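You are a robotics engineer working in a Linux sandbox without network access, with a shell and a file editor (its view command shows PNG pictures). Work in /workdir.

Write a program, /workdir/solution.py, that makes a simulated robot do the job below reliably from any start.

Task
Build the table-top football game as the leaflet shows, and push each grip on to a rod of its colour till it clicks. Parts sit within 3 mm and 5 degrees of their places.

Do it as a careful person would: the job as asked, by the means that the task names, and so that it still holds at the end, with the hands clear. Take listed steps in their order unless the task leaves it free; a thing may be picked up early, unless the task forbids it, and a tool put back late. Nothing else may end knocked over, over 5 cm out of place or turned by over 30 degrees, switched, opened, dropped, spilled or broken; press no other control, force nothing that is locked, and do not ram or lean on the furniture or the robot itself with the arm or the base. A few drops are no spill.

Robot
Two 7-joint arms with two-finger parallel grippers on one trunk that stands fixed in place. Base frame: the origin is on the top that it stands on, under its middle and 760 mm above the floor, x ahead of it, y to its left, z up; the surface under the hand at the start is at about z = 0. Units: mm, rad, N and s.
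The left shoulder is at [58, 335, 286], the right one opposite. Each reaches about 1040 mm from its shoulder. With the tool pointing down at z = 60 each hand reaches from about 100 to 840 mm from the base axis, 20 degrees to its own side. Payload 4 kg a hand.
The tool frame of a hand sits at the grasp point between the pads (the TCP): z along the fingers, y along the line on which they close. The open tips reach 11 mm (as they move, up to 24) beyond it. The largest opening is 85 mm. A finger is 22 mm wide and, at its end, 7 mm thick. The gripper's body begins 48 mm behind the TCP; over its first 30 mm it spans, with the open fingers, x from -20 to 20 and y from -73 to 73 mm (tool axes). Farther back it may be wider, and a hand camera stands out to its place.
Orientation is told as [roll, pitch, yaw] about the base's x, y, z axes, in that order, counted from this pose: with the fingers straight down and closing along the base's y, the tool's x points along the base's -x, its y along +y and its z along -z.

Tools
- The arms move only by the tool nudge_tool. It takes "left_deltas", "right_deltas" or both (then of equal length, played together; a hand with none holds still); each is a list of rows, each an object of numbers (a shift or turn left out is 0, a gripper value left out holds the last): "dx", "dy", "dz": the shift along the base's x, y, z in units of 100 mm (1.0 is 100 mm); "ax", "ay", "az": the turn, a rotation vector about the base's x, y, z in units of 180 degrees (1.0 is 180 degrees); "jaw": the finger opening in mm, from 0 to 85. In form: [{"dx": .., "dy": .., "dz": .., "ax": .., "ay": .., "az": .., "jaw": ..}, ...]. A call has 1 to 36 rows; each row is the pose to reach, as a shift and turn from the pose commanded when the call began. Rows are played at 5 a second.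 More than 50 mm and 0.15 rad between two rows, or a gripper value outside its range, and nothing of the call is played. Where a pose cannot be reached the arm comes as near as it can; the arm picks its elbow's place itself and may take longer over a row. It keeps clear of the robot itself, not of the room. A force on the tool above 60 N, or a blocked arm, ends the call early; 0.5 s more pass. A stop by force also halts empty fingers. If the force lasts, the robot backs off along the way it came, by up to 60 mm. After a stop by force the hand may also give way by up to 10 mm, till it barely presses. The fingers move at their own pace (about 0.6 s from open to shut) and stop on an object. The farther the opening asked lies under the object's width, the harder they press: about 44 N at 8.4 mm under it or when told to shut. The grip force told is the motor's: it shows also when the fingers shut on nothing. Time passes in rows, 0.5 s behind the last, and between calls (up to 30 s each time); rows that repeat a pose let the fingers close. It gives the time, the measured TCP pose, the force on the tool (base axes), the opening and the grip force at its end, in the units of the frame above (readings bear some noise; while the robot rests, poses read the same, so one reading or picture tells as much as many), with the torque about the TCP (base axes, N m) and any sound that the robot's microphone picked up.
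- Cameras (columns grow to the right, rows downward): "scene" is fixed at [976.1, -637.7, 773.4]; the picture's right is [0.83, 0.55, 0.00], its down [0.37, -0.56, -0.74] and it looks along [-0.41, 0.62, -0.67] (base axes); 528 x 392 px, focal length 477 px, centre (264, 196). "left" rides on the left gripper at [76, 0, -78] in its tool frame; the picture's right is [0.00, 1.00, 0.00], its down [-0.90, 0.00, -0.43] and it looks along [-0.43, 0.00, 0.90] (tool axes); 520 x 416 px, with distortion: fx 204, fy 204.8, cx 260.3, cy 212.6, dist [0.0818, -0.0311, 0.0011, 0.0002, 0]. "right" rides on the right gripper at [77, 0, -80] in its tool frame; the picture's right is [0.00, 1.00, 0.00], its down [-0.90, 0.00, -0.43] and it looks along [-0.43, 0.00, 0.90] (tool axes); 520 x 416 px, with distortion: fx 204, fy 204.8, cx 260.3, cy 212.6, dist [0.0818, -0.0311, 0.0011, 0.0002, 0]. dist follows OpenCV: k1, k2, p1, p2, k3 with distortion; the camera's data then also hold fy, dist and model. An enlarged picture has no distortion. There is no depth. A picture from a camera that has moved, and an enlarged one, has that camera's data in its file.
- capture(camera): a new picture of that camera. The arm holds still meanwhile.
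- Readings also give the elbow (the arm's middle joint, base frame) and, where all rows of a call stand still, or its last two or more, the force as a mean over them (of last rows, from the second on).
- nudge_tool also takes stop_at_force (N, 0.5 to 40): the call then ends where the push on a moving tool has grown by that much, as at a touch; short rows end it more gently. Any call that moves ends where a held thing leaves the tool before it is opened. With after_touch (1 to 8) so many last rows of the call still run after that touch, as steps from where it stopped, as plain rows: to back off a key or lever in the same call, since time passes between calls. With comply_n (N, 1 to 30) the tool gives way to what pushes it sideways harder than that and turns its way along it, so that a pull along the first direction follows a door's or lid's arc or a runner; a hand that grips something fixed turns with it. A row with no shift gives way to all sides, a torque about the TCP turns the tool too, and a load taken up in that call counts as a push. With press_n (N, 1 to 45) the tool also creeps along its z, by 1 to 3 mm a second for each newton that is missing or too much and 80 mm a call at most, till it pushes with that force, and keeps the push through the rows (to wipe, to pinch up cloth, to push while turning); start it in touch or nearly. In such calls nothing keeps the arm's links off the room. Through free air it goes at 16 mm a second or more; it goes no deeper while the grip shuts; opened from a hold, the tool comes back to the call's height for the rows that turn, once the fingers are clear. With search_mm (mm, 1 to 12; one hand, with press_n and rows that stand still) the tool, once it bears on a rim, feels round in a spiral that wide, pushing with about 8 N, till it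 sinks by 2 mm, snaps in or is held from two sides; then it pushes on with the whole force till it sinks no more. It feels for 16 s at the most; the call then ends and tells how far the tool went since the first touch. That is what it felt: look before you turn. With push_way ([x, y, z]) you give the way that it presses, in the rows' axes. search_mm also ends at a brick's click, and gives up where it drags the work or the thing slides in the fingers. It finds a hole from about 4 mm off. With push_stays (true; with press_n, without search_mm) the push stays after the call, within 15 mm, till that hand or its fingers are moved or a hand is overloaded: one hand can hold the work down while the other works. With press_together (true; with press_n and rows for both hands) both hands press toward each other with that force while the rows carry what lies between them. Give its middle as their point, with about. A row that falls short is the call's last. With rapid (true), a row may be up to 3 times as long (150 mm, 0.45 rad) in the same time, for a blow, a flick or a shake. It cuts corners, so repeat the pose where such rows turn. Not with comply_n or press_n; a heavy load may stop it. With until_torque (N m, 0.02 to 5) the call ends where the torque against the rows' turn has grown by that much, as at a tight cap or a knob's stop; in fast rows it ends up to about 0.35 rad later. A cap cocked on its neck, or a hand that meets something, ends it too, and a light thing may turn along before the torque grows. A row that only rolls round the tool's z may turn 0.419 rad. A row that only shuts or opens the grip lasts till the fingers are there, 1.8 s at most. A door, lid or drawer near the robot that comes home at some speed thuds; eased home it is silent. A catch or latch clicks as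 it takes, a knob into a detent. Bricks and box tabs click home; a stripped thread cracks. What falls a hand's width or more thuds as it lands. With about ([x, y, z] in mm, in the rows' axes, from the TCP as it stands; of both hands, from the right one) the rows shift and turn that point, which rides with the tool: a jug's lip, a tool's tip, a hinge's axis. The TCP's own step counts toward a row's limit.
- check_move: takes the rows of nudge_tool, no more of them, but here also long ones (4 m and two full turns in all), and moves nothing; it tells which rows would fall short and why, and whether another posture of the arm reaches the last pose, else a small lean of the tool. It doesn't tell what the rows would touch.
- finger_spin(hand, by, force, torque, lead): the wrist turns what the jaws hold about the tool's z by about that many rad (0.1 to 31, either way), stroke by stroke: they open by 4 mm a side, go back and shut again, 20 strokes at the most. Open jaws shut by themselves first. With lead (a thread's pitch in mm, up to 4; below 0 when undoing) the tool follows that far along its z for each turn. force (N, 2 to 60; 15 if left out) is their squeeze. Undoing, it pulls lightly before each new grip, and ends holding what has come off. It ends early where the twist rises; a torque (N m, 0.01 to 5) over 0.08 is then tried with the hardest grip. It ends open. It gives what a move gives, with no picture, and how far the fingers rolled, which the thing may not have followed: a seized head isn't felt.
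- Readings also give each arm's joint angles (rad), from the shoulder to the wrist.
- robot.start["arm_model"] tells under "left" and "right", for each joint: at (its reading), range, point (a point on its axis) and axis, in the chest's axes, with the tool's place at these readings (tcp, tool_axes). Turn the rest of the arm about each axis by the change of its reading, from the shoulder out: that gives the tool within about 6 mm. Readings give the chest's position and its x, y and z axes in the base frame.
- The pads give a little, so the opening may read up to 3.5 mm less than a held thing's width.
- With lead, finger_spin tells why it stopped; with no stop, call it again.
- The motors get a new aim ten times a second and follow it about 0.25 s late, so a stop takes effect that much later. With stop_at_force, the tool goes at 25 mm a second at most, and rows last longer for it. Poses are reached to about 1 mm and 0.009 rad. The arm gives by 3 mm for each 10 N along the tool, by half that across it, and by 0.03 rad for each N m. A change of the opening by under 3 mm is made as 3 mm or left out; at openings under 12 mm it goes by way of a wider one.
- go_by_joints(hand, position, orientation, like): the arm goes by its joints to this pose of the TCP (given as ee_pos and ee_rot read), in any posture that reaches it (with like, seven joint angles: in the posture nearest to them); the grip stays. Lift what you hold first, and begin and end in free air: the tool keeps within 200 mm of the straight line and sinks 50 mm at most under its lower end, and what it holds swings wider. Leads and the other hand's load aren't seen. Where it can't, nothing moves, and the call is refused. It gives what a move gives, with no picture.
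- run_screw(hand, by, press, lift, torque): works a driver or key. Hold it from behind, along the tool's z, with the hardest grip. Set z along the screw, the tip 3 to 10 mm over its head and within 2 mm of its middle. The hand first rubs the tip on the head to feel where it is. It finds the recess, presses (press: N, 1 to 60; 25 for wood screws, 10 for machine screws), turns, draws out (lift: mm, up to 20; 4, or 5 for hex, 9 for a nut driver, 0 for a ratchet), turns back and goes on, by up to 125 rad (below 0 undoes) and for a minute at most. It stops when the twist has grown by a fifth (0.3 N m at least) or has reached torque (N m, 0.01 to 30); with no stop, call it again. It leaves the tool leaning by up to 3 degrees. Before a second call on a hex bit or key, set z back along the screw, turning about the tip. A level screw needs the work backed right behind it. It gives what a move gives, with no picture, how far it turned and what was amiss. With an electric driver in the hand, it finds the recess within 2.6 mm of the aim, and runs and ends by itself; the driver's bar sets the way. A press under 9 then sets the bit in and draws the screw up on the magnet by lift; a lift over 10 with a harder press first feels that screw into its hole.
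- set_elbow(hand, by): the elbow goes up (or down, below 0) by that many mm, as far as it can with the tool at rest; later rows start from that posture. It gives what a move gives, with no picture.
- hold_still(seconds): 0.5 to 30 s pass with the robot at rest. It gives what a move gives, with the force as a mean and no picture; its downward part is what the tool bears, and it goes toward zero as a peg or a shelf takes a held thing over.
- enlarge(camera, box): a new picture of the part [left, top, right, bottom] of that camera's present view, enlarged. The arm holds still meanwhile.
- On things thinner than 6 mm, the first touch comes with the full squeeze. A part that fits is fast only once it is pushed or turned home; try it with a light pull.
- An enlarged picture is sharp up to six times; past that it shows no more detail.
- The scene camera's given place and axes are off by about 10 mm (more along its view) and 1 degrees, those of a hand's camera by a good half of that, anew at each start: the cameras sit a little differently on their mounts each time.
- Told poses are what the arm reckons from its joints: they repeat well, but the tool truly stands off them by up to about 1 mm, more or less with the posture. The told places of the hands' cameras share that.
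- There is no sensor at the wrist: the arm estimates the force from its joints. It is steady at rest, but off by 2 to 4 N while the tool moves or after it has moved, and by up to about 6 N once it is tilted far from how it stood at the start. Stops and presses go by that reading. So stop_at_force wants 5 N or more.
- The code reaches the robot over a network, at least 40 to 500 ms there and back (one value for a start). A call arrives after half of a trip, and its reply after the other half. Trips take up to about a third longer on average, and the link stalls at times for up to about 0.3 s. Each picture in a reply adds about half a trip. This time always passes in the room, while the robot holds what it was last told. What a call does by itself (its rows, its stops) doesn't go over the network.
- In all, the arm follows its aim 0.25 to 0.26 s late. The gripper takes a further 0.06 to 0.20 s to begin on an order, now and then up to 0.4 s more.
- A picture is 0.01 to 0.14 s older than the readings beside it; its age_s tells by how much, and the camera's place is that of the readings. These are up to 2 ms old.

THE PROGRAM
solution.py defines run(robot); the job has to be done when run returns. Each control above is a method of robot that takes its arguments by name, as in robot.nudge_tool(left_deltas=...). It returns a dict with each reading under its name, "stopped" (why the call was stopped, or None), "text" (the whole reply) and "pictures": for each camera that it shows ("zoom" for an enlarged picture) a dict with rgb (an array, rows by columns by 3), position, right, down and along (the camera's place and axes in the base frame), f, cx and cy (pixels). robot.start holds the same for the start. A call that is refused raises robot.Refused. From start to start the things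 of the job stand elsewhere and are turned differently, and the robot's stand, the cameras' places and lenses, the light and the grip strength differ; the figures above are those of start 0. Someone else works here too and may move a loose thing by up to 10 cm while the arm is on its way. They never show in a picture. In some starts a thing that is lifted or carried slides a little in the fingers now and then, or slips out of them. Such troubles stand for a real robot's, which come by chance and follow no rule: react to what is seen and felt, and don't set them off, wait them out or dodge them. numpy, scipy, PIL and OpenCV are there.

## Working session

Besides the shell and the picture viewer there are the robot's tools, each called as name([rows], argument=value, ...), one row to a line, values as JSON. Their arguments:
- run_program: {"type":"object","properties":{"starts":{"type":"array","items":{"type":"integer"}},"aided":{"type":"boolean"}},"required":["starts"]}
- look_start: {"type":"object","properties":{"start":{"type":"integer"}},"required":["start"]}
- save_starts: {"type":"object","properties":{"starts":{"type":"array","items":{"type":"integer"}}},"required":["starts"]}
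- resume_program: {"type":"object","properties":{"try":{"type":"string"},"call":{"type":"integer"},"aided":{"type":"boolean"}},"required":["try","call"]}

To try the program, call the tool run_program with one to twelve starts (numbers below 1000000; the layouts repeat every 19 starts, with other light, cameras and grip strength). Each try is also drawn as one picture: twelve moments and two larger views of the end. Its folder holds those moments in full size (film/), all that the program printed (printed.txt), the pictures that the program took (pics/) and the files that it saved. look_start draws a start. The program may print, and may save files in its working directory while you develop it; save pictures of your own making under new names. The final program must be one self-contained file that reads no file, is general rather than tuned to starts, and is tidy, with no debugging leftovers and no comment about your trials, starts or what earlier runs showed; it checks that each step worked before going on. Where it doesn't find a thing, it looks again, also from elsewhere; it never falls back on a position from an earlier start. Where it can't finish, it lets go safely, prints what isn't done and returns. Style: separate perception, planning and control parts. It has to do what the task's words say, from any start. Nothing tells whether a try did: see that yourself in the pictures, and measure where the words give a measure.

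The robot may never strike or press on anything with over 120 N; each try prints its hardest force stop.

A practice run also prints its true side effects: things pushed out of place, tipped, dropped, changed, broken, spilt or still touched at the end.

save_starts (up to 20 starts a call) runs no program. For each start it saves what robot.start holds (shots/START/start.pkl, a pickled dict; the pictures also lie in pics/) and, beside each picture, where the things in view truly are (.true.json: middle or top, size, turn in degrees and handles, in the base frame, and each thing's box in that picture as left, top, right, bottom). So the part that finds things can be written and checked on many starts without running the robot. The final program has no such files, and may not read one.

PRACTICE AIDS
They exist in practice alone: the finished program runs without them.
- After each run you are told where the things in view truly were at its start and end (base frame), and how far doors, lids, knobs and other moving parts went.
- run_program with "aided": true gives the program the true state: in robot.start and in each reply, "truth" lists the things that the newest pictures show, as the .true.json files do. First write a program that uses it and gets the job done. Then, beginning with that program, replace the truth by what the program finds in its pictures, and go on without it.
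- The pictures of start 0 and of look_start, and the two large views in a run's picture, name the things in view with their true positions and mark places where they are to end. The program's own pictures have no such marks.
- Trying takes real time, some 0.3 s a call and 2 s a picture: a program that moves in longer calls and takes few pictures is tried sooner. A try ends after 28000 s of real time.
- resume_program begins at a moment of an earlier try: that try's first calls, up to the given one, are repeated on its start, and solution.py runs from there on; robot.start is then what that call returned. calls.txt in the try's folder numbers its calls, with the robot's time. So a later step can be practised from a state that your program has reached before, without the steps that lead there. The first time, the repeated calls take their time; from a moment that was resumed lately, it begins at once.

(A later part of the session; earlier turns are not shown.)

View /workdir/v/a.png

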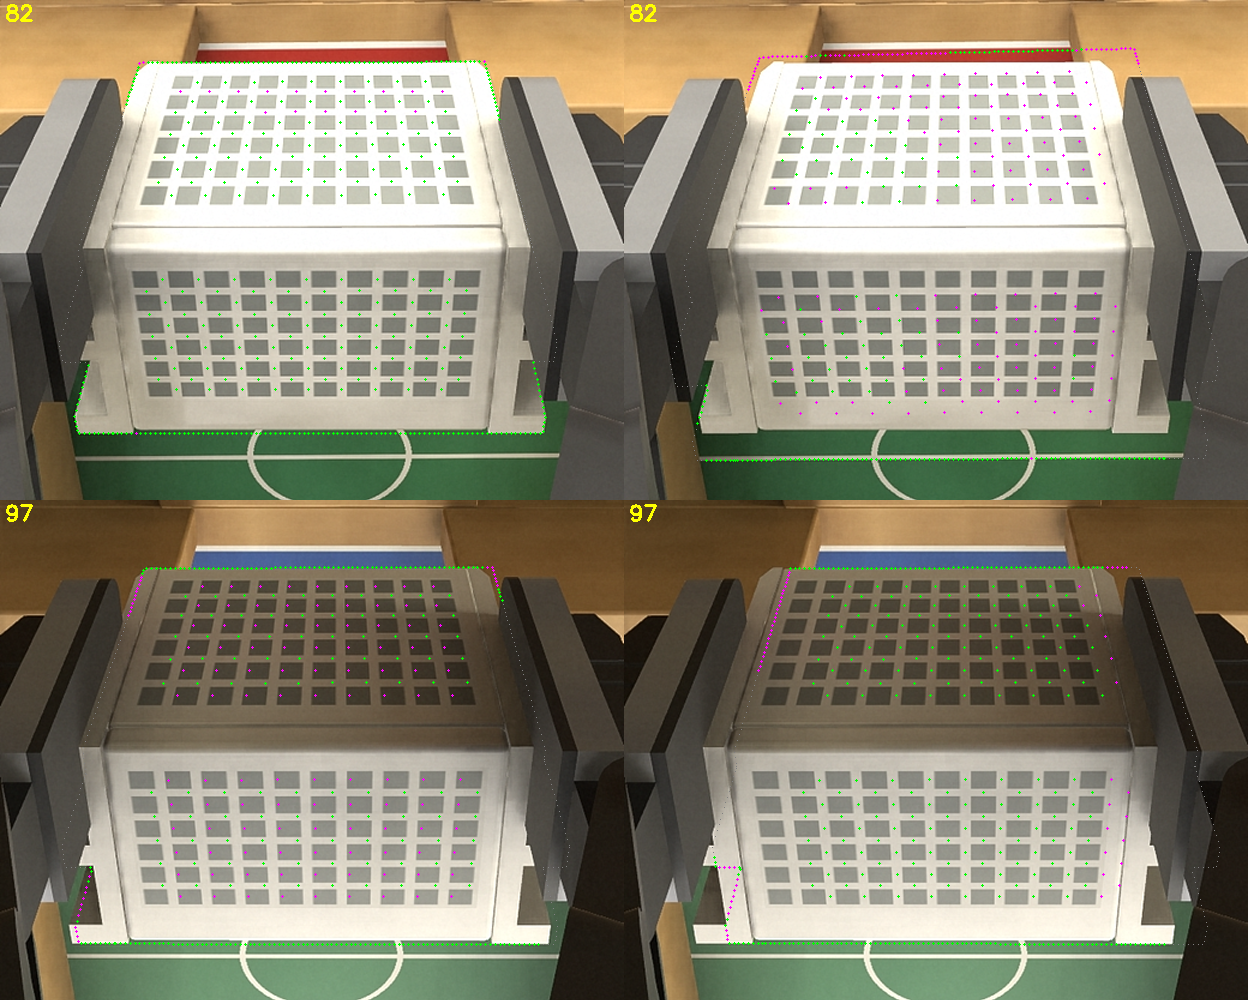

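```bash
cd /workdir && wc -l src/*.py && cat build.sh && cat src/a_geometry.py src/b_kit.py
```

```text
   140 src/a_geometry.py
   183 src/b_kit.py
    44 src/c_hand.py
    87 src/d_view.py
   169 src/e_fit.py
   216 src/e_gfind.py
    77 src/f_arm.py
    95 src/g_grasps.py
   217 src/h_planner.py
   156 src/h_tchooser.py
   193 src/i_control.py
   169 src/j_lookout.py
   242 src/k_builder.py
  1988 total
#!/bin/bash
# build.sh [dev files...]
cd /workdir; cat src/[a-z]_*.py "$@" > solution.py; python3 -m py_compile solution.py && wc -l solution.py
"""Builds the table-top football game in the order of its leaflet.

Lengths are in mm, angles in rad unless a name says otherwise, and a pose is a 4 x 4 matrix.
The parts of this file: geometry, the kit, the hand, perception, planning, control, the job.
"""
import contextlib
import functools
import itertools
from collections import namedtuple

import cv2
import numpy as np
from scipy import ndimage
from scipy.optimize import least_squares
from scipy.spatial.transform import Rotation


class Trouble(Exception):
    """A step did not work; the text says why."""


# ======================================================================================
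# Geometry
# ======================================================================================

X, Y, Z = np.eye(3)


def pose(rotation=np.eye(3), position=(0, 0, 0)):
    matrix = np.eye(4)
    matrix[:3, :3], matrix[:3, 3] = rotation, position
    return matrix


def shift(x=0.0, y=0.0, z=0.0):
    return pose(position=(x, y, z))


def turn(axis, degrees):
    return pose(Rotation.from_rotvec(np.radians(degrees) * axis).as_matrix())


def inverse(matrix):
    return pose(matrix[:3, :3].T, -matrix[:3, :3].T @ matrix[:3, 3])


def apply(matrix, points):
    return np.asarray(points, float) @ matrix[:3, :3].T + matrix[:3, 3]


def from_vector(vector):
    """The pose of a shift and a rotation vector, six numbers in all."""
    return pose(Rotation.from_rotvec(vector[3:]).as_matrix(), vector[:3])


def to_vector(matrix):
    return np.r_[matrix[:3, 3], Rotation.from_matrix(matrix[:3, :3]).as_rotvec()]


def moved(matrix, offset):
    """The pose shifted along the base's axes."""
    return pose(position=offset) @ matrix


def apart(a, b):
    """The distance and the angle (degrees) between two poses."""
    vector = to_vector(inverse(a) @ b)
    return np.linalg.norm(vector[:3]), np.degrees(np.linalg.norm(vector[3:]))


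def between(a, b, share):
    return a @ from_vector(to_vector(inverse(a) @ b) * share)


def heading(vector):
    """The direction of a vector as seen from above, in degrees."""
    return np.degrees(np.arctan2(vector[1], vector[0]))


def levelled(matrix, z):
    """The upright pose at that height that is most like a pose."""
    return shift(*matrix[:2, 3], z) @ turn(Z, heading(matrix[:3, 0]))


def unit(vectors):
    return vectors / np.maximum(np.linalg.norm(vectors, axis=-1, keepdims=True), 1e-9)


def corners(xs, ys, zs):
    return np.array(list(itertools.product(xs, ys, zs)), float)


def ring(radius, count=32):
    angles = np.arange(count) * 2 * np.pi / count
    return radius * np.c_[np.cos(angles), np.sin(angles)]


def lathed(*stations):
    """Points of a round body along x, from (x, radius) pairs."""
    return np.vstack([np.c_[np.full(32, x), ring(radius)] for x, radius in stations])


class Box(namedtuple("Box", "frame half")):
    """A box, given by the pose of its middle and half of its size."""

    @classmethod
    def spanning(cls, xs, ys, zs):
        low, high = np.sort([xs, ys, zs], axis=1).T
        return cls(pose(position=(low + high) / 2), (high - low) / 2)

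    def placed(self, matrix):
        return Box(matrix @ self.frame, self.half)

    def corners(self):
        return apply(self.frame, corners(*[(-h, h) for h in self.half]))

    def edge_points(self, spacing):
        """Points along the twelve edges."""
        axes = [np.linspace(-h, h, int(2 * h / spacing) + 2) for h in self.half]
        grid = corners(*axes)
        return apply(self.frame, grid[np.isclose(np.abs(grid), self.half).sum(1) >= 2])

    def distance(self, points):
        """How far points lie outside of the box; below 0 within it."""
        over = np.abs(apply(inverse(self.frame), points)) - self.half
        return np.linalg.norm(np.maximum(over, 0), axis=-1) + np.minimum(over.max(-1), 0)


def blocked(eye, points, boxes, margin=1.5):
    """Which points lie behind one of the boxes, as seen from the eye."""
    behind = np.zeros(len(points), bool)
    for box in boxes:
        origin = apply(inverse(box.frame), eye)
        rays = apply(inverse(box.frame), points) - origin + 1e-9
        crossings = (np.multiply.outer([-1, 1], box.half + margin) - origin)[:, None] / rays
        enters, leaves = crossings.min(0).max(1), crossings.max(0).min(1)
        behind |= (0 < enters) & (enters < leaves) & (enters < 1 - 3 * margin / np.linalg.norm(rays, axis=1))
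    return behind


# ======================================================================================
# The kit: the shapes of its parts, and where the leaflet puts them
# ======================================================================================

Solid = namedtuple("Solid", "colour points")  # a convex piece whose outline can be seen


def points_on(lines):
    """Evenly spaced points on lines that are given by their ends, and the direction at each."""
    starts, ends = np.array(lines, float).reshape(-1, 2, 3).transpose(1, 0, 2)
    counts = (np.linalg.norm(ends - starts, axis=1) / 2.5).astype(int).clip(1)
    index = np.repeat(np.arange(len(counts)), counts)
    shares = np.array([(step + 0.5) / count for count in counts for step in range(count)])
    return starts[index] + (ends - starts)[index] * shares[:, None], unit(ends - starts)[index]


class Kind:
    """One sort of thing, in its own axes: z is up, x is its long way."""

    def __init__(self, name, colour, boxes, solids=(), lines=(), rest=0.0, margin=1.5):
        self.name, self.colour, self.boxes = name, colour, boxes
        self.rest, self.margin = rest, margin  # the origin's height at rest; the berth that the hands give it
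        self.solids = solids or [Solid(colour, box.corners()) for box in boxes]
        self.marks, self.ways = points_on(lines)  # points on its white lines, and the lines' directions there
        self.points = np.vstack([box.corners() for box in boxes])
        self.hull = Box.spanning(*zip(self.points.min(0), self.points.max(0)))
        self.size = 2 * self.hull.half


FLOOR_Z, WALL_Z, PIN_Z, ROD_Z = 12.1, 54.0, 82.0, 49.0
PIN_X, PIN_Y = 143.0, 80.0
GOAL_AREA_X = 123.2
HOLDER_SLOTS = (-67.5, -22.5, 22.5, 67.5)
ROD_TIP, ROD_TAIL, COLLAR_X = 125.0, -105.0, 59.5
GRIP_HALF, GRIP_RADIUS, GRIP_DEPTH = 20.0, 8.0, 18.5


def case_kind():
    """The case: x runs from the red end to the blue one, the origin is on the table."""
    lines = [((0, -72), (0, -27)), ((0, -20), (0, 20)), ((0, 27), (0, 72))]
    boxes = [Box.spanning((-150, 150), (-85, 85), (0, FLOOR_Z)), Box.spanning((-176, 176), (-36, 36), (0, FLOOR_Z))]
    for end in (-1, 1):
        arc = [(23.3 * end * np.cos(a), 23.3 * np.sin(a)) for a in np.linspace(-1.35, 1.35, 19)]
        lines += list(zip(arc, arc[1:])) + [((107.2 * end, -31), (107.2 * end, 31))]
        boxes.append(Box.spanning((-150, 150), (75 * end, 85 * end), (0, WALL_Z)))
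        for side in (-1, 1):
            lines.append(((110 * end, 33.7 * side), (136 * end, 33.7 * side)))
            boxes.append(Box.spanning((140 * end, 150 * end), (28 * side, 75 * side), (0, WALL_Z)))
            boxes.append(Box.spanning((-2.5, 2.5), (-2.5, 2.5), (WALL_Z, PIN_Z)).placed(shift(PIN_X * end, PIN_Y * side)))
    kind = Kind("case", "green", boxes, lines=np.pad(lines, ((0, 0), (0, 0), (0, 1)), constant_values=FLOOR_Z))
    kind.solids = []
    return kind


def goal_kind():
    """A goal: its mouth faces -x, and the two ribs of each side take the end wall between them."""
    height = (-20.5, 20.5)
    boxes = [Box.spanning((-16.9, 16.9), (-27.5, 27.5), height)]
    boxes += [Box.spanning(xs, (27 * side, 32 * side), height) for xs in ((-16.9, -13.4), (-2.6, 1.1)) for side in (-1, 1)]
    net = []  # the threads between the meshes of the roof and of the back
    for first, along in (((-8.0, 0, 20.4), 4.03 * X), ((16.9, 0, -15.1), 5.13 * Z)):
        for row, column in itertools.product(range(6), range(10)):
            mesh = first + row * along + 4.41 * (column - 4.5) * Y
            net += [(mesh + along / 2 - Y, mesh + along / 2 + Y)] * (row < 5)
            net += [(mesh + 2.205 * Y - unit(along), mesh + 2.205 * Y + unit(along))] * (column < 9)
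    return Kind("goal", "white", boxes, lines=net, rest=20.5)


def strip_kind(name, colour, length):
    """A side rail or an end bar, with a hole near each end."""
    box = Box.spanning((-length / 2, length / 2), (-8, 8), (-6, 6))
    holes = [Solid("hole", np.c_[ring(3.0) + (end * (length / 2 - 9), 0), np.full(32, 6)]) for end in (-1, 1)]
    return Kind(name, colour, [box], [Solid(colour, box.corners())] + holes, rest=6.0)


def rod_kind(name, colour, men):
    """A rod: the origin is midway between its collars, and the end that takes the grip is at +x."""
    boxes = [Box.spanning((ROD_TAIL, ROD_TIP), (-3, 3), (-3, 3))]
    solids = [Solid("steel", lathed((ROD_TAIL, 1.8), (ROD_TAIL + 1, 2.7), (ROD_TIP - 1, 2.7), (ROD_TIP, 1.8)))]
    for x in (-COLLAR_X, COLLAR_X):
        boxes.append(Box.spanning((x - 2.5, x + 2.5), (-6, 6), (-6, 6)))
        solids.append(Solid("black", lathed((x - 2.5, 6), (x + 2.5, 6))))
    for x in men:
        boxes.append(Box.spanning((x - 7, x + 7), (-6, 6), (-34, 16)))
        solids.append(Solid(colour, rounded((14, 12, 28), 3.8) + (x, 0, 2)))
        solids.append(Solid(colour, rounded((10, 8, 26), 1.5) + (x, 0, -21)))
    kind = Kind(name, colour, boxes, solids, rest=43.0)
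    kind.men = men
    return kind


def rounded(size, radius):
    """Points of a box with rounded edges."""
    ball = radius * unit(corners(*[(0, 0.5, 1)] * 3)[1:])
    return np.vstack([(np.array(size) / 2 - radius + ball) * signs for signs in corners(*[(-1, 1)] * 3)])


def grip_kind(colour):
    """A grip: its hole is at -x, and its other end is bevelled."""
    body = lathed((-GRIP_HALF, 8.4), (GRIP_HALF - 3, 8.4), (GRIP_HALF, 6))
    box = Box.spanning((-GRIP_HALF, GRIP_HALF), *[(-GRIP_RADIUS, GRIP_RADIUS)] * 2)
    return Kind(colour + " grip", colour, [box], [Solid(colour, body)], rest=GRIP_RADIUS)


def leaflet_kind():
    """The leaflet on its stand: its lower edge is the y axis, and it leans back towards -x."""
    board = Box.spanning((-3, 0), (-210, 210), (0, 305)).placed(turn(Y, -30))
    foot = Box.spanning((-193, 0), (-210, 210), (0, 4))
    return Kind("leaflet", "white", [board, foot], [Solid("paper", board.corners())], margin=12)


CASE, GOAL, LEAFLET = case_kind(), goal_kind(), leaflet_kind()
HOLDER = Kind("rod holder", "brown", [Box.spanning(xs, (-88, 88), (0, top)) for xs, top in
                                      (((-85, 85), 6), ((-85, -75), 45), ((75, 85), 45))], margin=4)
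STAND = Kind("robot's stand", "white", [Box.spanning((-65, 65), (-65, 65), (0, 350))], margin=15)
RAIL = strip_kind("side rail", "brown", 304)
RED_BAR, BLUE_BAR = strip_kind("red end bar", "red", 178), strip_kind("blue end bar", "blue", 178)
RED_DEFENCE, RED_ATTACK = rod_kind("red defence rod", "red", (-28, 28)), rod_kind("red attack rod", "red", (-44, 0, 44))
BLUE_DEFENCE, BLUE_ATTACK = rod_kind("blue defence rod", "blue", (-28, 28)), rod_kind("blue attack rod", "blue", (-44, 0, 44))
RED_GRIP, BLUE_GRIP = grip_kind("red"), grip_kind("blue")
STRIPS = (RAIL, RED_BAR, BLUE_BAR)
RODS = (RED_DEFENCE, RED_ATTACK, BLUE_DEFENCE, BLUE_ATTACK)
GRIPS = (RED_GRIP, BLUE_GRIP)
GRIP_OF = {kind: RED_GRIP if kind.colour == "red" else BLUE_GRIP for kind in RODS}
STOCK = {LEAFLET: 1, **dict.fromkeys(RODS, 1), HOLDER: 1, GOAL: 2, RAIL: 2, RED_BAR: 1, BLUE_BAR: 1, RED_GRIP: 2, BLUE_GRIP: 2}


class Thing:
    """A thing in the room, with what is believed of it."""

    def __init__(self, kind, where, base=None):
        self.kind, self.pose = kind, where
        self.base = base  # the thing that it has been fitted to
        self.conviction = 0.0  # how much has been seen that says it faces this way and not the opposite one

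    def boxes(self):
        return [box.placed(self.pose) for box in self.kind.boxes]

    def points(self):
        return apply(self.pose, self.kind.points)


def boxes_of(things):
    return [box for thing in things for box in thing.boxes()]


class Table:
    """What is believed to be on the table."""

    def __init__(self):
        self.things, self.case = [], None
        self.outline = None  # of an area that is known to be table top

    def loose(self, kind):
        return [thing for thing in self.things if thing.kind is kind and thing.base is None]

    def fitted(self, kind):
        return [thing for thing in self.things if thing.kind is kind and thing.base is not None]

    def fitted_at(self, kind, where):
        """The thing of a kind that has been fitted at about that pose; None if there is none."""
        return next((thing for thing in self.fitted(kind) if apart(thing.pose, where)[0] < 30), None)

    def besides(self, *left_out):
        return [thing for thing in self.things if thing not in left_out]

    def move(self, thing, where):
        """Gives a thing a new pose, along with all that is fitted to it."""
        for other in self.things:
            if other.base is thing:
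                self.move(other, where @ inverse(thing.pose) @ other.pose)
        thing.pose = where

    @contextlib.contextmanager
    def supposing(self, things):
        """For a while, the table holds these things instead."""
        present, self.things = self.things, things
        try:
            yield
        finally:
            self.things = present
```

```bash
cd /workdir && cat src/c_hand.py src/d_view.py src/e_fit.py
```

```text
# ======================================================================================
# The hand: its shape in the tool's axes
# ======================================================================================

SIDES = ("left", "right")
TOOL_DOWN = turn(Y, 180)  # the pose from which the robot counts roll, pitch and yaw
CAMERA_MOUNT = shift(77.0, 0, -79.65) @ turn(Y, -25.5) @ turn(Z, 90)  # as the robot reckons it
FINGER_HALF, FULLY_OPEN = 11.0, 85


def tip_reach(opening):
    """How far the fingertips reach beyond the TCP; they swing back as they open."""
    return np.sqrt(57.15 ** 2 - (opening / 2 - 4.6) ** 2) - 32.85


def finger_boxes(opening):
    """The pad, its carrier and the knuckles of both fingers."""
    tip, boxes = tip_reach(opening), []
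    for side in (-1, 1):
        for half, thick, front, back in ((FINGER_HALF, 7.2, 0, 38), (8, 14.2, 6, 38), (19.5, 31, 38, tip + 48)):
            boxes.append(Box.spanning((-half, half), (side * opening / 2, side * (opening / 2 + thick)), (tip - back, tip - front)))
    return boxes


def hand_boxes(tool, opening):
    """What the hand's own camera sees of it."""
    return [box.placed(tool) for box in finger_boxes(opening) + [Box.spanning((-17, 17), (-70, 70), (-70, -48))]]


def hand_bulk(opening):
    """Spheres (x, y, z, radius) that cover the hand's palm, body and cameras."""
    palm = [(0, share * min(43 + opening / 6, 52), -68, 21) for share in (-1, -0.5, 0, 0.5, 1)]
    body = [(0, 0, z, 41) for z in (-105, -135, -165)] + [(-42, 0, -100, 25)]
    return np.array(palm + body + [(82, 0, -98, 26)] + [(58, y, -152, 26) for y in (-28, 0, 28)], float)


@functools.lru_cache(maxsize=None)
def hand_spheres(opening):
    """Spheres that cover the hand, as centres and radii; the fingers' edges are points."""
    points = np.vstack([box.edge_points(spacing) for box, spacing in zip(finger_boxes(opening), (5, 6, 12) * 2)])
    spheres = np.vstack([np.c_[points, np.zeros(len(points))], hand_bulk(opening)])
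    return spheres[:, :3], spheres[:, 3]


# ======================================================================================
# Perception
# ======================================================================================

WORKSPACE = (-100, 1100), (-900, 900)  # the part of the table that the hands can get to


class View:
    """One picture without distortion, and the camera that took it."""

    def __init__(self, picture, correction=np.eye(4)):
        axes = np.column_stack([picture["right"], picture["down"], picture["along"]])
        self.told = pose(Rotation.from_matrix(axes).as_matrix(), picture["position"])
        self.camera = self.told @ correction
        self.eye = self.camera[:3, 3]
        self.focal, self.centre = picture["f"], np.array([picture["cx"], picture["cy"]]) - 0.5
        self.image = balanced(cv2.GaussianBlur(picture["rgb"].astype(np.float32), (0, 0), 0.7))
        self.hidden = np.zeros(self.image.shape[:2], bool)
        self._masks = {}

    def project(self, points):
        """Pixels of points, and how many pixels a millimetre spans there."""
        local = apply(inverse(self.camera), points)
        scale = self.focal / np.maximum(local[..., 2], 1.0)
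        return local[..., :2] * scale[..., None] + self.centre, scale

    def on_level(self, pixels, z):
        """The points at height z that pixels show."""
        rays = np.c_[(np.atleast_2d(pixels) - self.centre) / self.focal, np.ones(len(np.atleast_2d(pixels)))]
        rays = rays @ self.camera[:3, :3].T
        return self.eye + rays * ((z - self.eye[2]) / np.minimum(rays[:, 2:], -0.05))

    def cover(self, solids, margin):
        """Which pixels convex solids (arrays of points) cover, with a margin in mm."""
        mask = np.zeros(self.hidden.shape, np.uint8)
        for points in solids:
            pixels, scale = self.project(points)
            if np.median(scale) < self.focal / 10:
                hull = cv2.convexHull(np.clip(pixels, -2e4, 2e4).round().astype(np.int32))
                cv2.fillConvexPoly(mask, hull, 1)
                cv2.polylines(mask, [hull], True, 1, int(min(2 * margin * np.median(scale), 200)) + 1)
        return mask > 0

    def mask(self, colour):
        """Which pixels have a colour."""
        if colour not in self._masks:
            self._masks[colour] = colour_mask(self.image, colour)
        return self._masks[colour]

    def read(self, layer, pixels, outside=0.0):
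        """The values of a layer of this picture at pixels."""
        grid = np.asarray(pixels, np.float32).reshape(len(pixels), -1, 2)
        values = cv2.remap(layer.astype(np.float32, copy=False), grid, None, cv2.INTER_LINEAR, borderValue=[outside] * 4)
        return values.reshape(np.shape(pixels)[:-1] + layer.shape[2:])


def tints(image):
    """How much redder than green, how much greener than blue, and how light each pixel is."""
    red, green, blue = np.log(image + 8).transpose(2, 0, 1)
    return red - green, green - blue, image.mean(2)


def balanced(image):
    """The picture in standard light, going by the wood of the table and the case."""
    warm, yellow, light = tints(image)
    wood = (np.abs(yellow - 0.45) < 0.25) & (np.abs(warm - 0.25) < 0.17) & (warm < yellow - 0.05) & (light > 60)
    if wood.mean() < 0.02:
        return image
    return image * (np.array([180, 142, 93]) / np.median(image[wood & (light >= np.median(light[wood]))], axis=0)).astype(np.float32)


def colour_mask(image, colour):
    warm, yellow, light = tints(image)
    rules = {
        "red": lambda: (warm - yellow > 0.36) & (warm > 0.42),
        "blue": lambda: (yellow < -0.12) & (warm + yellow < -0.3),
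        "green": lambda: (warm < -0.15) & (yellow > 0.12),
        "white": lambda: (warm + yellow < 0.42) & (np.abs(warm) < 0.22) & (yellow > -0.2) & (light > 85),
        "paper": lambda: rules["white"]() & (light > 135),
        "brown": lambda: (np.abs(warm - yellow - 0.25 * np.log(light / 138 + 0.01) - 0.35) < 0.35) & (warm > 0.2) & (light < 115),
        "black": lambda: (np.abs(warm + yellow) < 0.35) & (np.abs(warm) < 0.2) & (light < 85),
        "steel": lambda: (np.abs(warm + yellow) < 0.5) & (np.abs(warm) < 0.25) & (light > 45),
        "hole": lambda: light < 0.8 * ndimage.median_filter(light[::4, ::4], 25).repeat(4, 0).repeat(4, 1)[:len(light), :light.shape[1]],
    }
    return rules[colour]()


# ---- Fitting a known shape to a picture ------------------------------------------------

Fit = namedtuple("Fit", "pose information support seen")
Leeway = namedtuple("Leeway", "frame spread")  # how far a pose may be off, in the axes of a frame


def on_table(where):
    return Leeway(pose(position=where[:3, 3]), (60, 60, 0.8, 0.003, 0.003, 1))


def anywhere(where):
    return Leeway(pose(position=where[:3, 3]), (60, 60, 30, 0.3, 0.3, 1))


def near(where):
    return Leeway(pose(position=where[:3, 3]), (3, 3, 0.8, 0.003, 0.003, 0.015))


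def in_notches(where):
    return Leeway(where, (8, 1.5, 0.4, 0.1, 0.002, 0.008))


def in_fingers(tool, opening, slide):
    return Leeway(tool @ shift(z=tip_reach(opening) - 6), (slide, 0.8, slide, 0.015, slide / 50, 0.015))


def outline_samples(view, kind, where):
    """Points on the outlines of a thing's solids: the points, their outward normals, and colours."""
    hulls = []
    for solid in kind.solids:
        points = apply(where, solid.points)
        pixels = view.project(points)[0].astype(np.float32)
        order = cv2.convexHull(pixels, returnPoints=False)[:, 0]
        hulls.append((solid.colour, points[order], pixels[order]))
    samples = []
    for colour, points, pixels in hulls:
        ends, steps = np.roll(points, -1, 0), np.roll(pixels, -1, 0) - pixels
        lengths = np.linalg.norm(ends - points, axis=1) * np.minimum(view.project(points)[1], view.project(ends)[1])
        lengths = np.minimum(lengths, np.linalg.norm(steps, axis=1))
        marks = np.r_[0, np.cumsum(lengths)]
        along = np.arange(0.5, marks[-1], max(2.0 if colour == "hole" else 4.0, marks[-1] / 600))
        edge = np.searchsorted(marks, along) - 1
        spots = points[edge] + (ends - points)[edge] * ((along - marks[edge]) / lengths[edge])[:, None]
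        normals = unit(steps[edge] @ [[0, -1], [1, 0]])
        beyond = view.project(spots)[0] + 1.5 * normals
        free = np.ones(len(spots), bool)
        for other_colour, _, other in hulls:
            if other is not pixels and "hole" not in (colour, other_colour):
                free &= ~within(other, beyond)
        samples.append((spots[free], normals[free], colour))
    return samples


def within(hull, pixels):
    normals = (np.roll(hull, -1, 0) - hull) @ [[0, -1], [1, 0]]
    return (pixels @ normals.T < (hull * normals).sum(1)).all(1)


def line_samples(view, kind, where):
    """Points on the white lines that a thing shows, and the lines' normals in the picture."""
    shown = ~blocked(apply(inverse(where), view.eye), kind.marks, kind.boxes)
    points, ahead = apply(where, kind.marks[shown]), apply(where, (kind.marks + kind.ways)[shown])
    return points, unit((view.project(ahead)[0] - view.project(points)[0]) @ [[0, -1], [1, 0]])


def measure_offsets(view, points, normals, colour, reach):
    """How far along each normal (pixels) the picture shows the edge or line; NaN where it shows none."""
    pixels, scale = view.project(points)
    limits = np.maximum(reach * scale, 2.5)[:, None]
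    width = max(0.7 * np.median(scale), 0.8)
    steps = np.arange(-1, 1.001, 1 / np.ceil(2 * min(limits.max(), 90) + 8 * width + 8))
    steps *= (len(steps) - 1) / 4
    grid = pixels[:, None] + steps[:, None] * normals[:, None]
    if colour == "line":
        profile = view.read(view.image.min(2), grid)
        strength = -ndimage.gaussian_filter1d(profile, 2 * width, order=2) * (2 * width) ** 2
        merit = strength * (strength > 0.09 * profile) * (strength > 5)
    else:
        strength = np.linalg.norm(ndimage.gaussian_filter1d(np.sqrt(view.read(view.image, grid)), 1.6, axis=1, order=1), axis=2)
        coloured = view.read(view.mask(colour), grid)
        inside = (np.roll(coloured, 4, 1) > 0.5) | (np.roll(coloured, max(int(3 * width), 4), 1) > 0.5)
        glare = 0.1 * (reach < 1) * (strength > 0.12)  # close to the outline, a clear edge will do without the colour
        merit = strength * (strength > 0.05) * np.maximum(inside, glare) * (1 - 0.8 * np.roll(coloured, -5, 1))
    peak = (strength >= np.roll(strength, 1, 1)) & (strength > np.roll(strength, -1, 1)) & (np.abs(steps) <= limits)
    merit = merit * peak * (1 - 0.6 * (steps / limits) ** 2)
    best, rows = merit.argmax(1).clip(1, len(steps) - 2), np.arange(len(points))
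    before, here, after = (strength[rows, best + k] for k in (-1, 0, 1))
    offsets = steps[best] + 0.25 * (before - after) / np.minimum(before - 2 * here + after, -1e-9)
    return np.where(merit[rows, best] > 0, offsets, np.nan)


def fit(view, kind, start, leeway, cover=(), reaches=(5, 3, 1.5, 0.8, 0.6)):
    """The pose at which a thing's outlines and lines match the picture best.

    The boxes in cover hide what lies behind them. Of the result, support is the share of the outline
    that the picture bears out, and seen the share that is in view."""
    hidden = view.hidden.astype(np.float32)
    hidden[[0, 1, 2, -3, -2, -1]] = hidden[:, [0, 1, 2, -3, -2, -1]] = 1
    prior = np.diag(1 / np.square(leeway.spread))
    anchor, change = inverse(leeway.frame) @ start, np.zeros(6)
    where, information, support, seen = start, prior, 0.0, 0.0
    for reach in reaches:
        groups = outline_samples(view, kind, where)
        if len(kind.marks) and (not groups or reach < 2 < view.project(where[:3, 3])[1]):
            groups.append((*line_samples(view, kind, where), "line"))
        total, found = sum(len(group[0]) for group in groups), []
        for points, normals, colour in groups:
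            shown = (view.read(hidden, view.project(points)[0], 1.0) < 0.1) & ~blocked(view.eye, points, cover) if len(points) else []
            if np.any(shown):
                points, normals = points[shown], normals[shown]
                found.append((points, normals, measure_offsets(view, points, normals, colour, reach), np.full(len(points), colour)))
        if not found:
            break
        points, normals, offsets, colours = (np.concatenate(column) for column in zip(*found))
        seen, valid = len(points) / total, np.isfinite(offsets)
        if valid.sum() < 8:
            return Fit(where, prior, 0.0, seen)
        local, normals, on_line = apply(inverse(where), points[valid]), normals[valid], colours[valid] == "line"
        aims = view.project(points[valid])[0] + offsets[valid, None] * normals
        # Neighbouring points err alike, so that many of them count for a few only.
        shares = np.where(on_line, 80 / max(on_line.sum(), 80), 16 / max((~on_line).sum(), 32))
        errors = np.select([on_line, colours[valid] == "steel"], [0.06, 0.3], 0.15)
        for tolerance in reach * np.array([1.0, 0.6, 0.4, 0.3]):
            points = apply(where, local)
            pixels, scale = view.project(points)
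            misses = ((aims - pixels) * normals).sum(1)
            slopes = np.c_[normals, -(normals * (pixels - view.centre)).sum(1) / view.focal] * scale[:, None]
            slopes = slopes @ view.camera[:3, :3].T @ leeway.frame[:3, :3]
            slopes = np.c_[slopes, np.cross(apply(inverse(leeway.frame), points) - change[:3], slopes)]
            weights = shares / (0.3 ** 2 + (errors * scale) ** 2) / (1 + (misses / np.maximum(np.maximum(tolerance, 2 * errors) * scale, 0.5)) ** 2) ** 2
            information = slopes.T @ (slopes * weights[:, None]) + prior
            step = np.linalg.solve(information, slopes.T @ (weights * misses) - prior @ change)
            change = np.r_[change[:3] + step[:3], (Rotation.from_rotvec(step[3:]) * Rotation.from_rotvec(change[3:])).as_rotvec()]
            where = leeway.frame @ from_vector(change) @ anchor
        support = np.sum(np.abs(misses) < np.maximum(np.maximum(0.4, 2 * errors) * scale, 1.0)) / len(valid)
    return Fit(where, information, support, seen)


def hole_agrees(view, where):
    """Whether the end of a grip that faces the camera shows a hole just where the pose says so."""
    eye = apply(inverse(where), view.eye)
    if abs(eye[0]) - GRIP_HALF < 0.15 * np.linalg.norm(eye):
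        return True
    spots = corners(np.sign(eye[0]) * GRIP_HALF + np.arange(-1.5, 1.6, 0.25), (-5.3, 0, 5.3), (-0.5, 0.5))
    left, middle, right = view.read(view.image.mean(2), view.project(apply(where, spots))[0]).reshape(-1, 3, 2).mean(2).T
    return (np.min(middle / np.minimum(left, right)) < 0.73) == (eye[0] < 0)


def solve_mount(views, fits):
    """How the camera truly sits on its mount, from views of the case that the hand took turned in several ways."""
    arm_error = np.diag(np.square([0.25, 0.25, 0.25, 0.001, 0.001, 0.001]))
    whiten = [np.linalg.cholesky(np.linalg.inv(np.linalg.inv(found.information) + arm_error)).T for found in fits]
    seen = [inverse(view.camera) @ found.pose for view, found in zip(views, fits)]

    def case_of(unknown):
        return shift(*unknown[6:9]) @ turn(Z, unknown[9])

    def misses(unknown):
        case, rows = case_of(unknown), [unknown[:3] / 15, unknown[3:6] / 0.02, unknown[8:9] / 0.4]
        for view, local, weight in zip(views, seen, whiten):
            where = view.told @ from_vector(unknown[:6]) @ local
            rows.append(weight @ np.r_[where[:3, 3] - case[:3, 3], Rotation.from_matrix(where[:3, :3] @ case[:3, :3].T).as_rotvec()])
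        return np.concatenate(rows)

    last = fits[-1].pose
    result = least_squares(misses, np.r_[np.zeros(6), last[:2, 3], 0, heading(last[:3, 0])], x_scale="jac")
    return from_vector(result.x[:6]), case_of(result.x), np.abs(result.fun).max()
```

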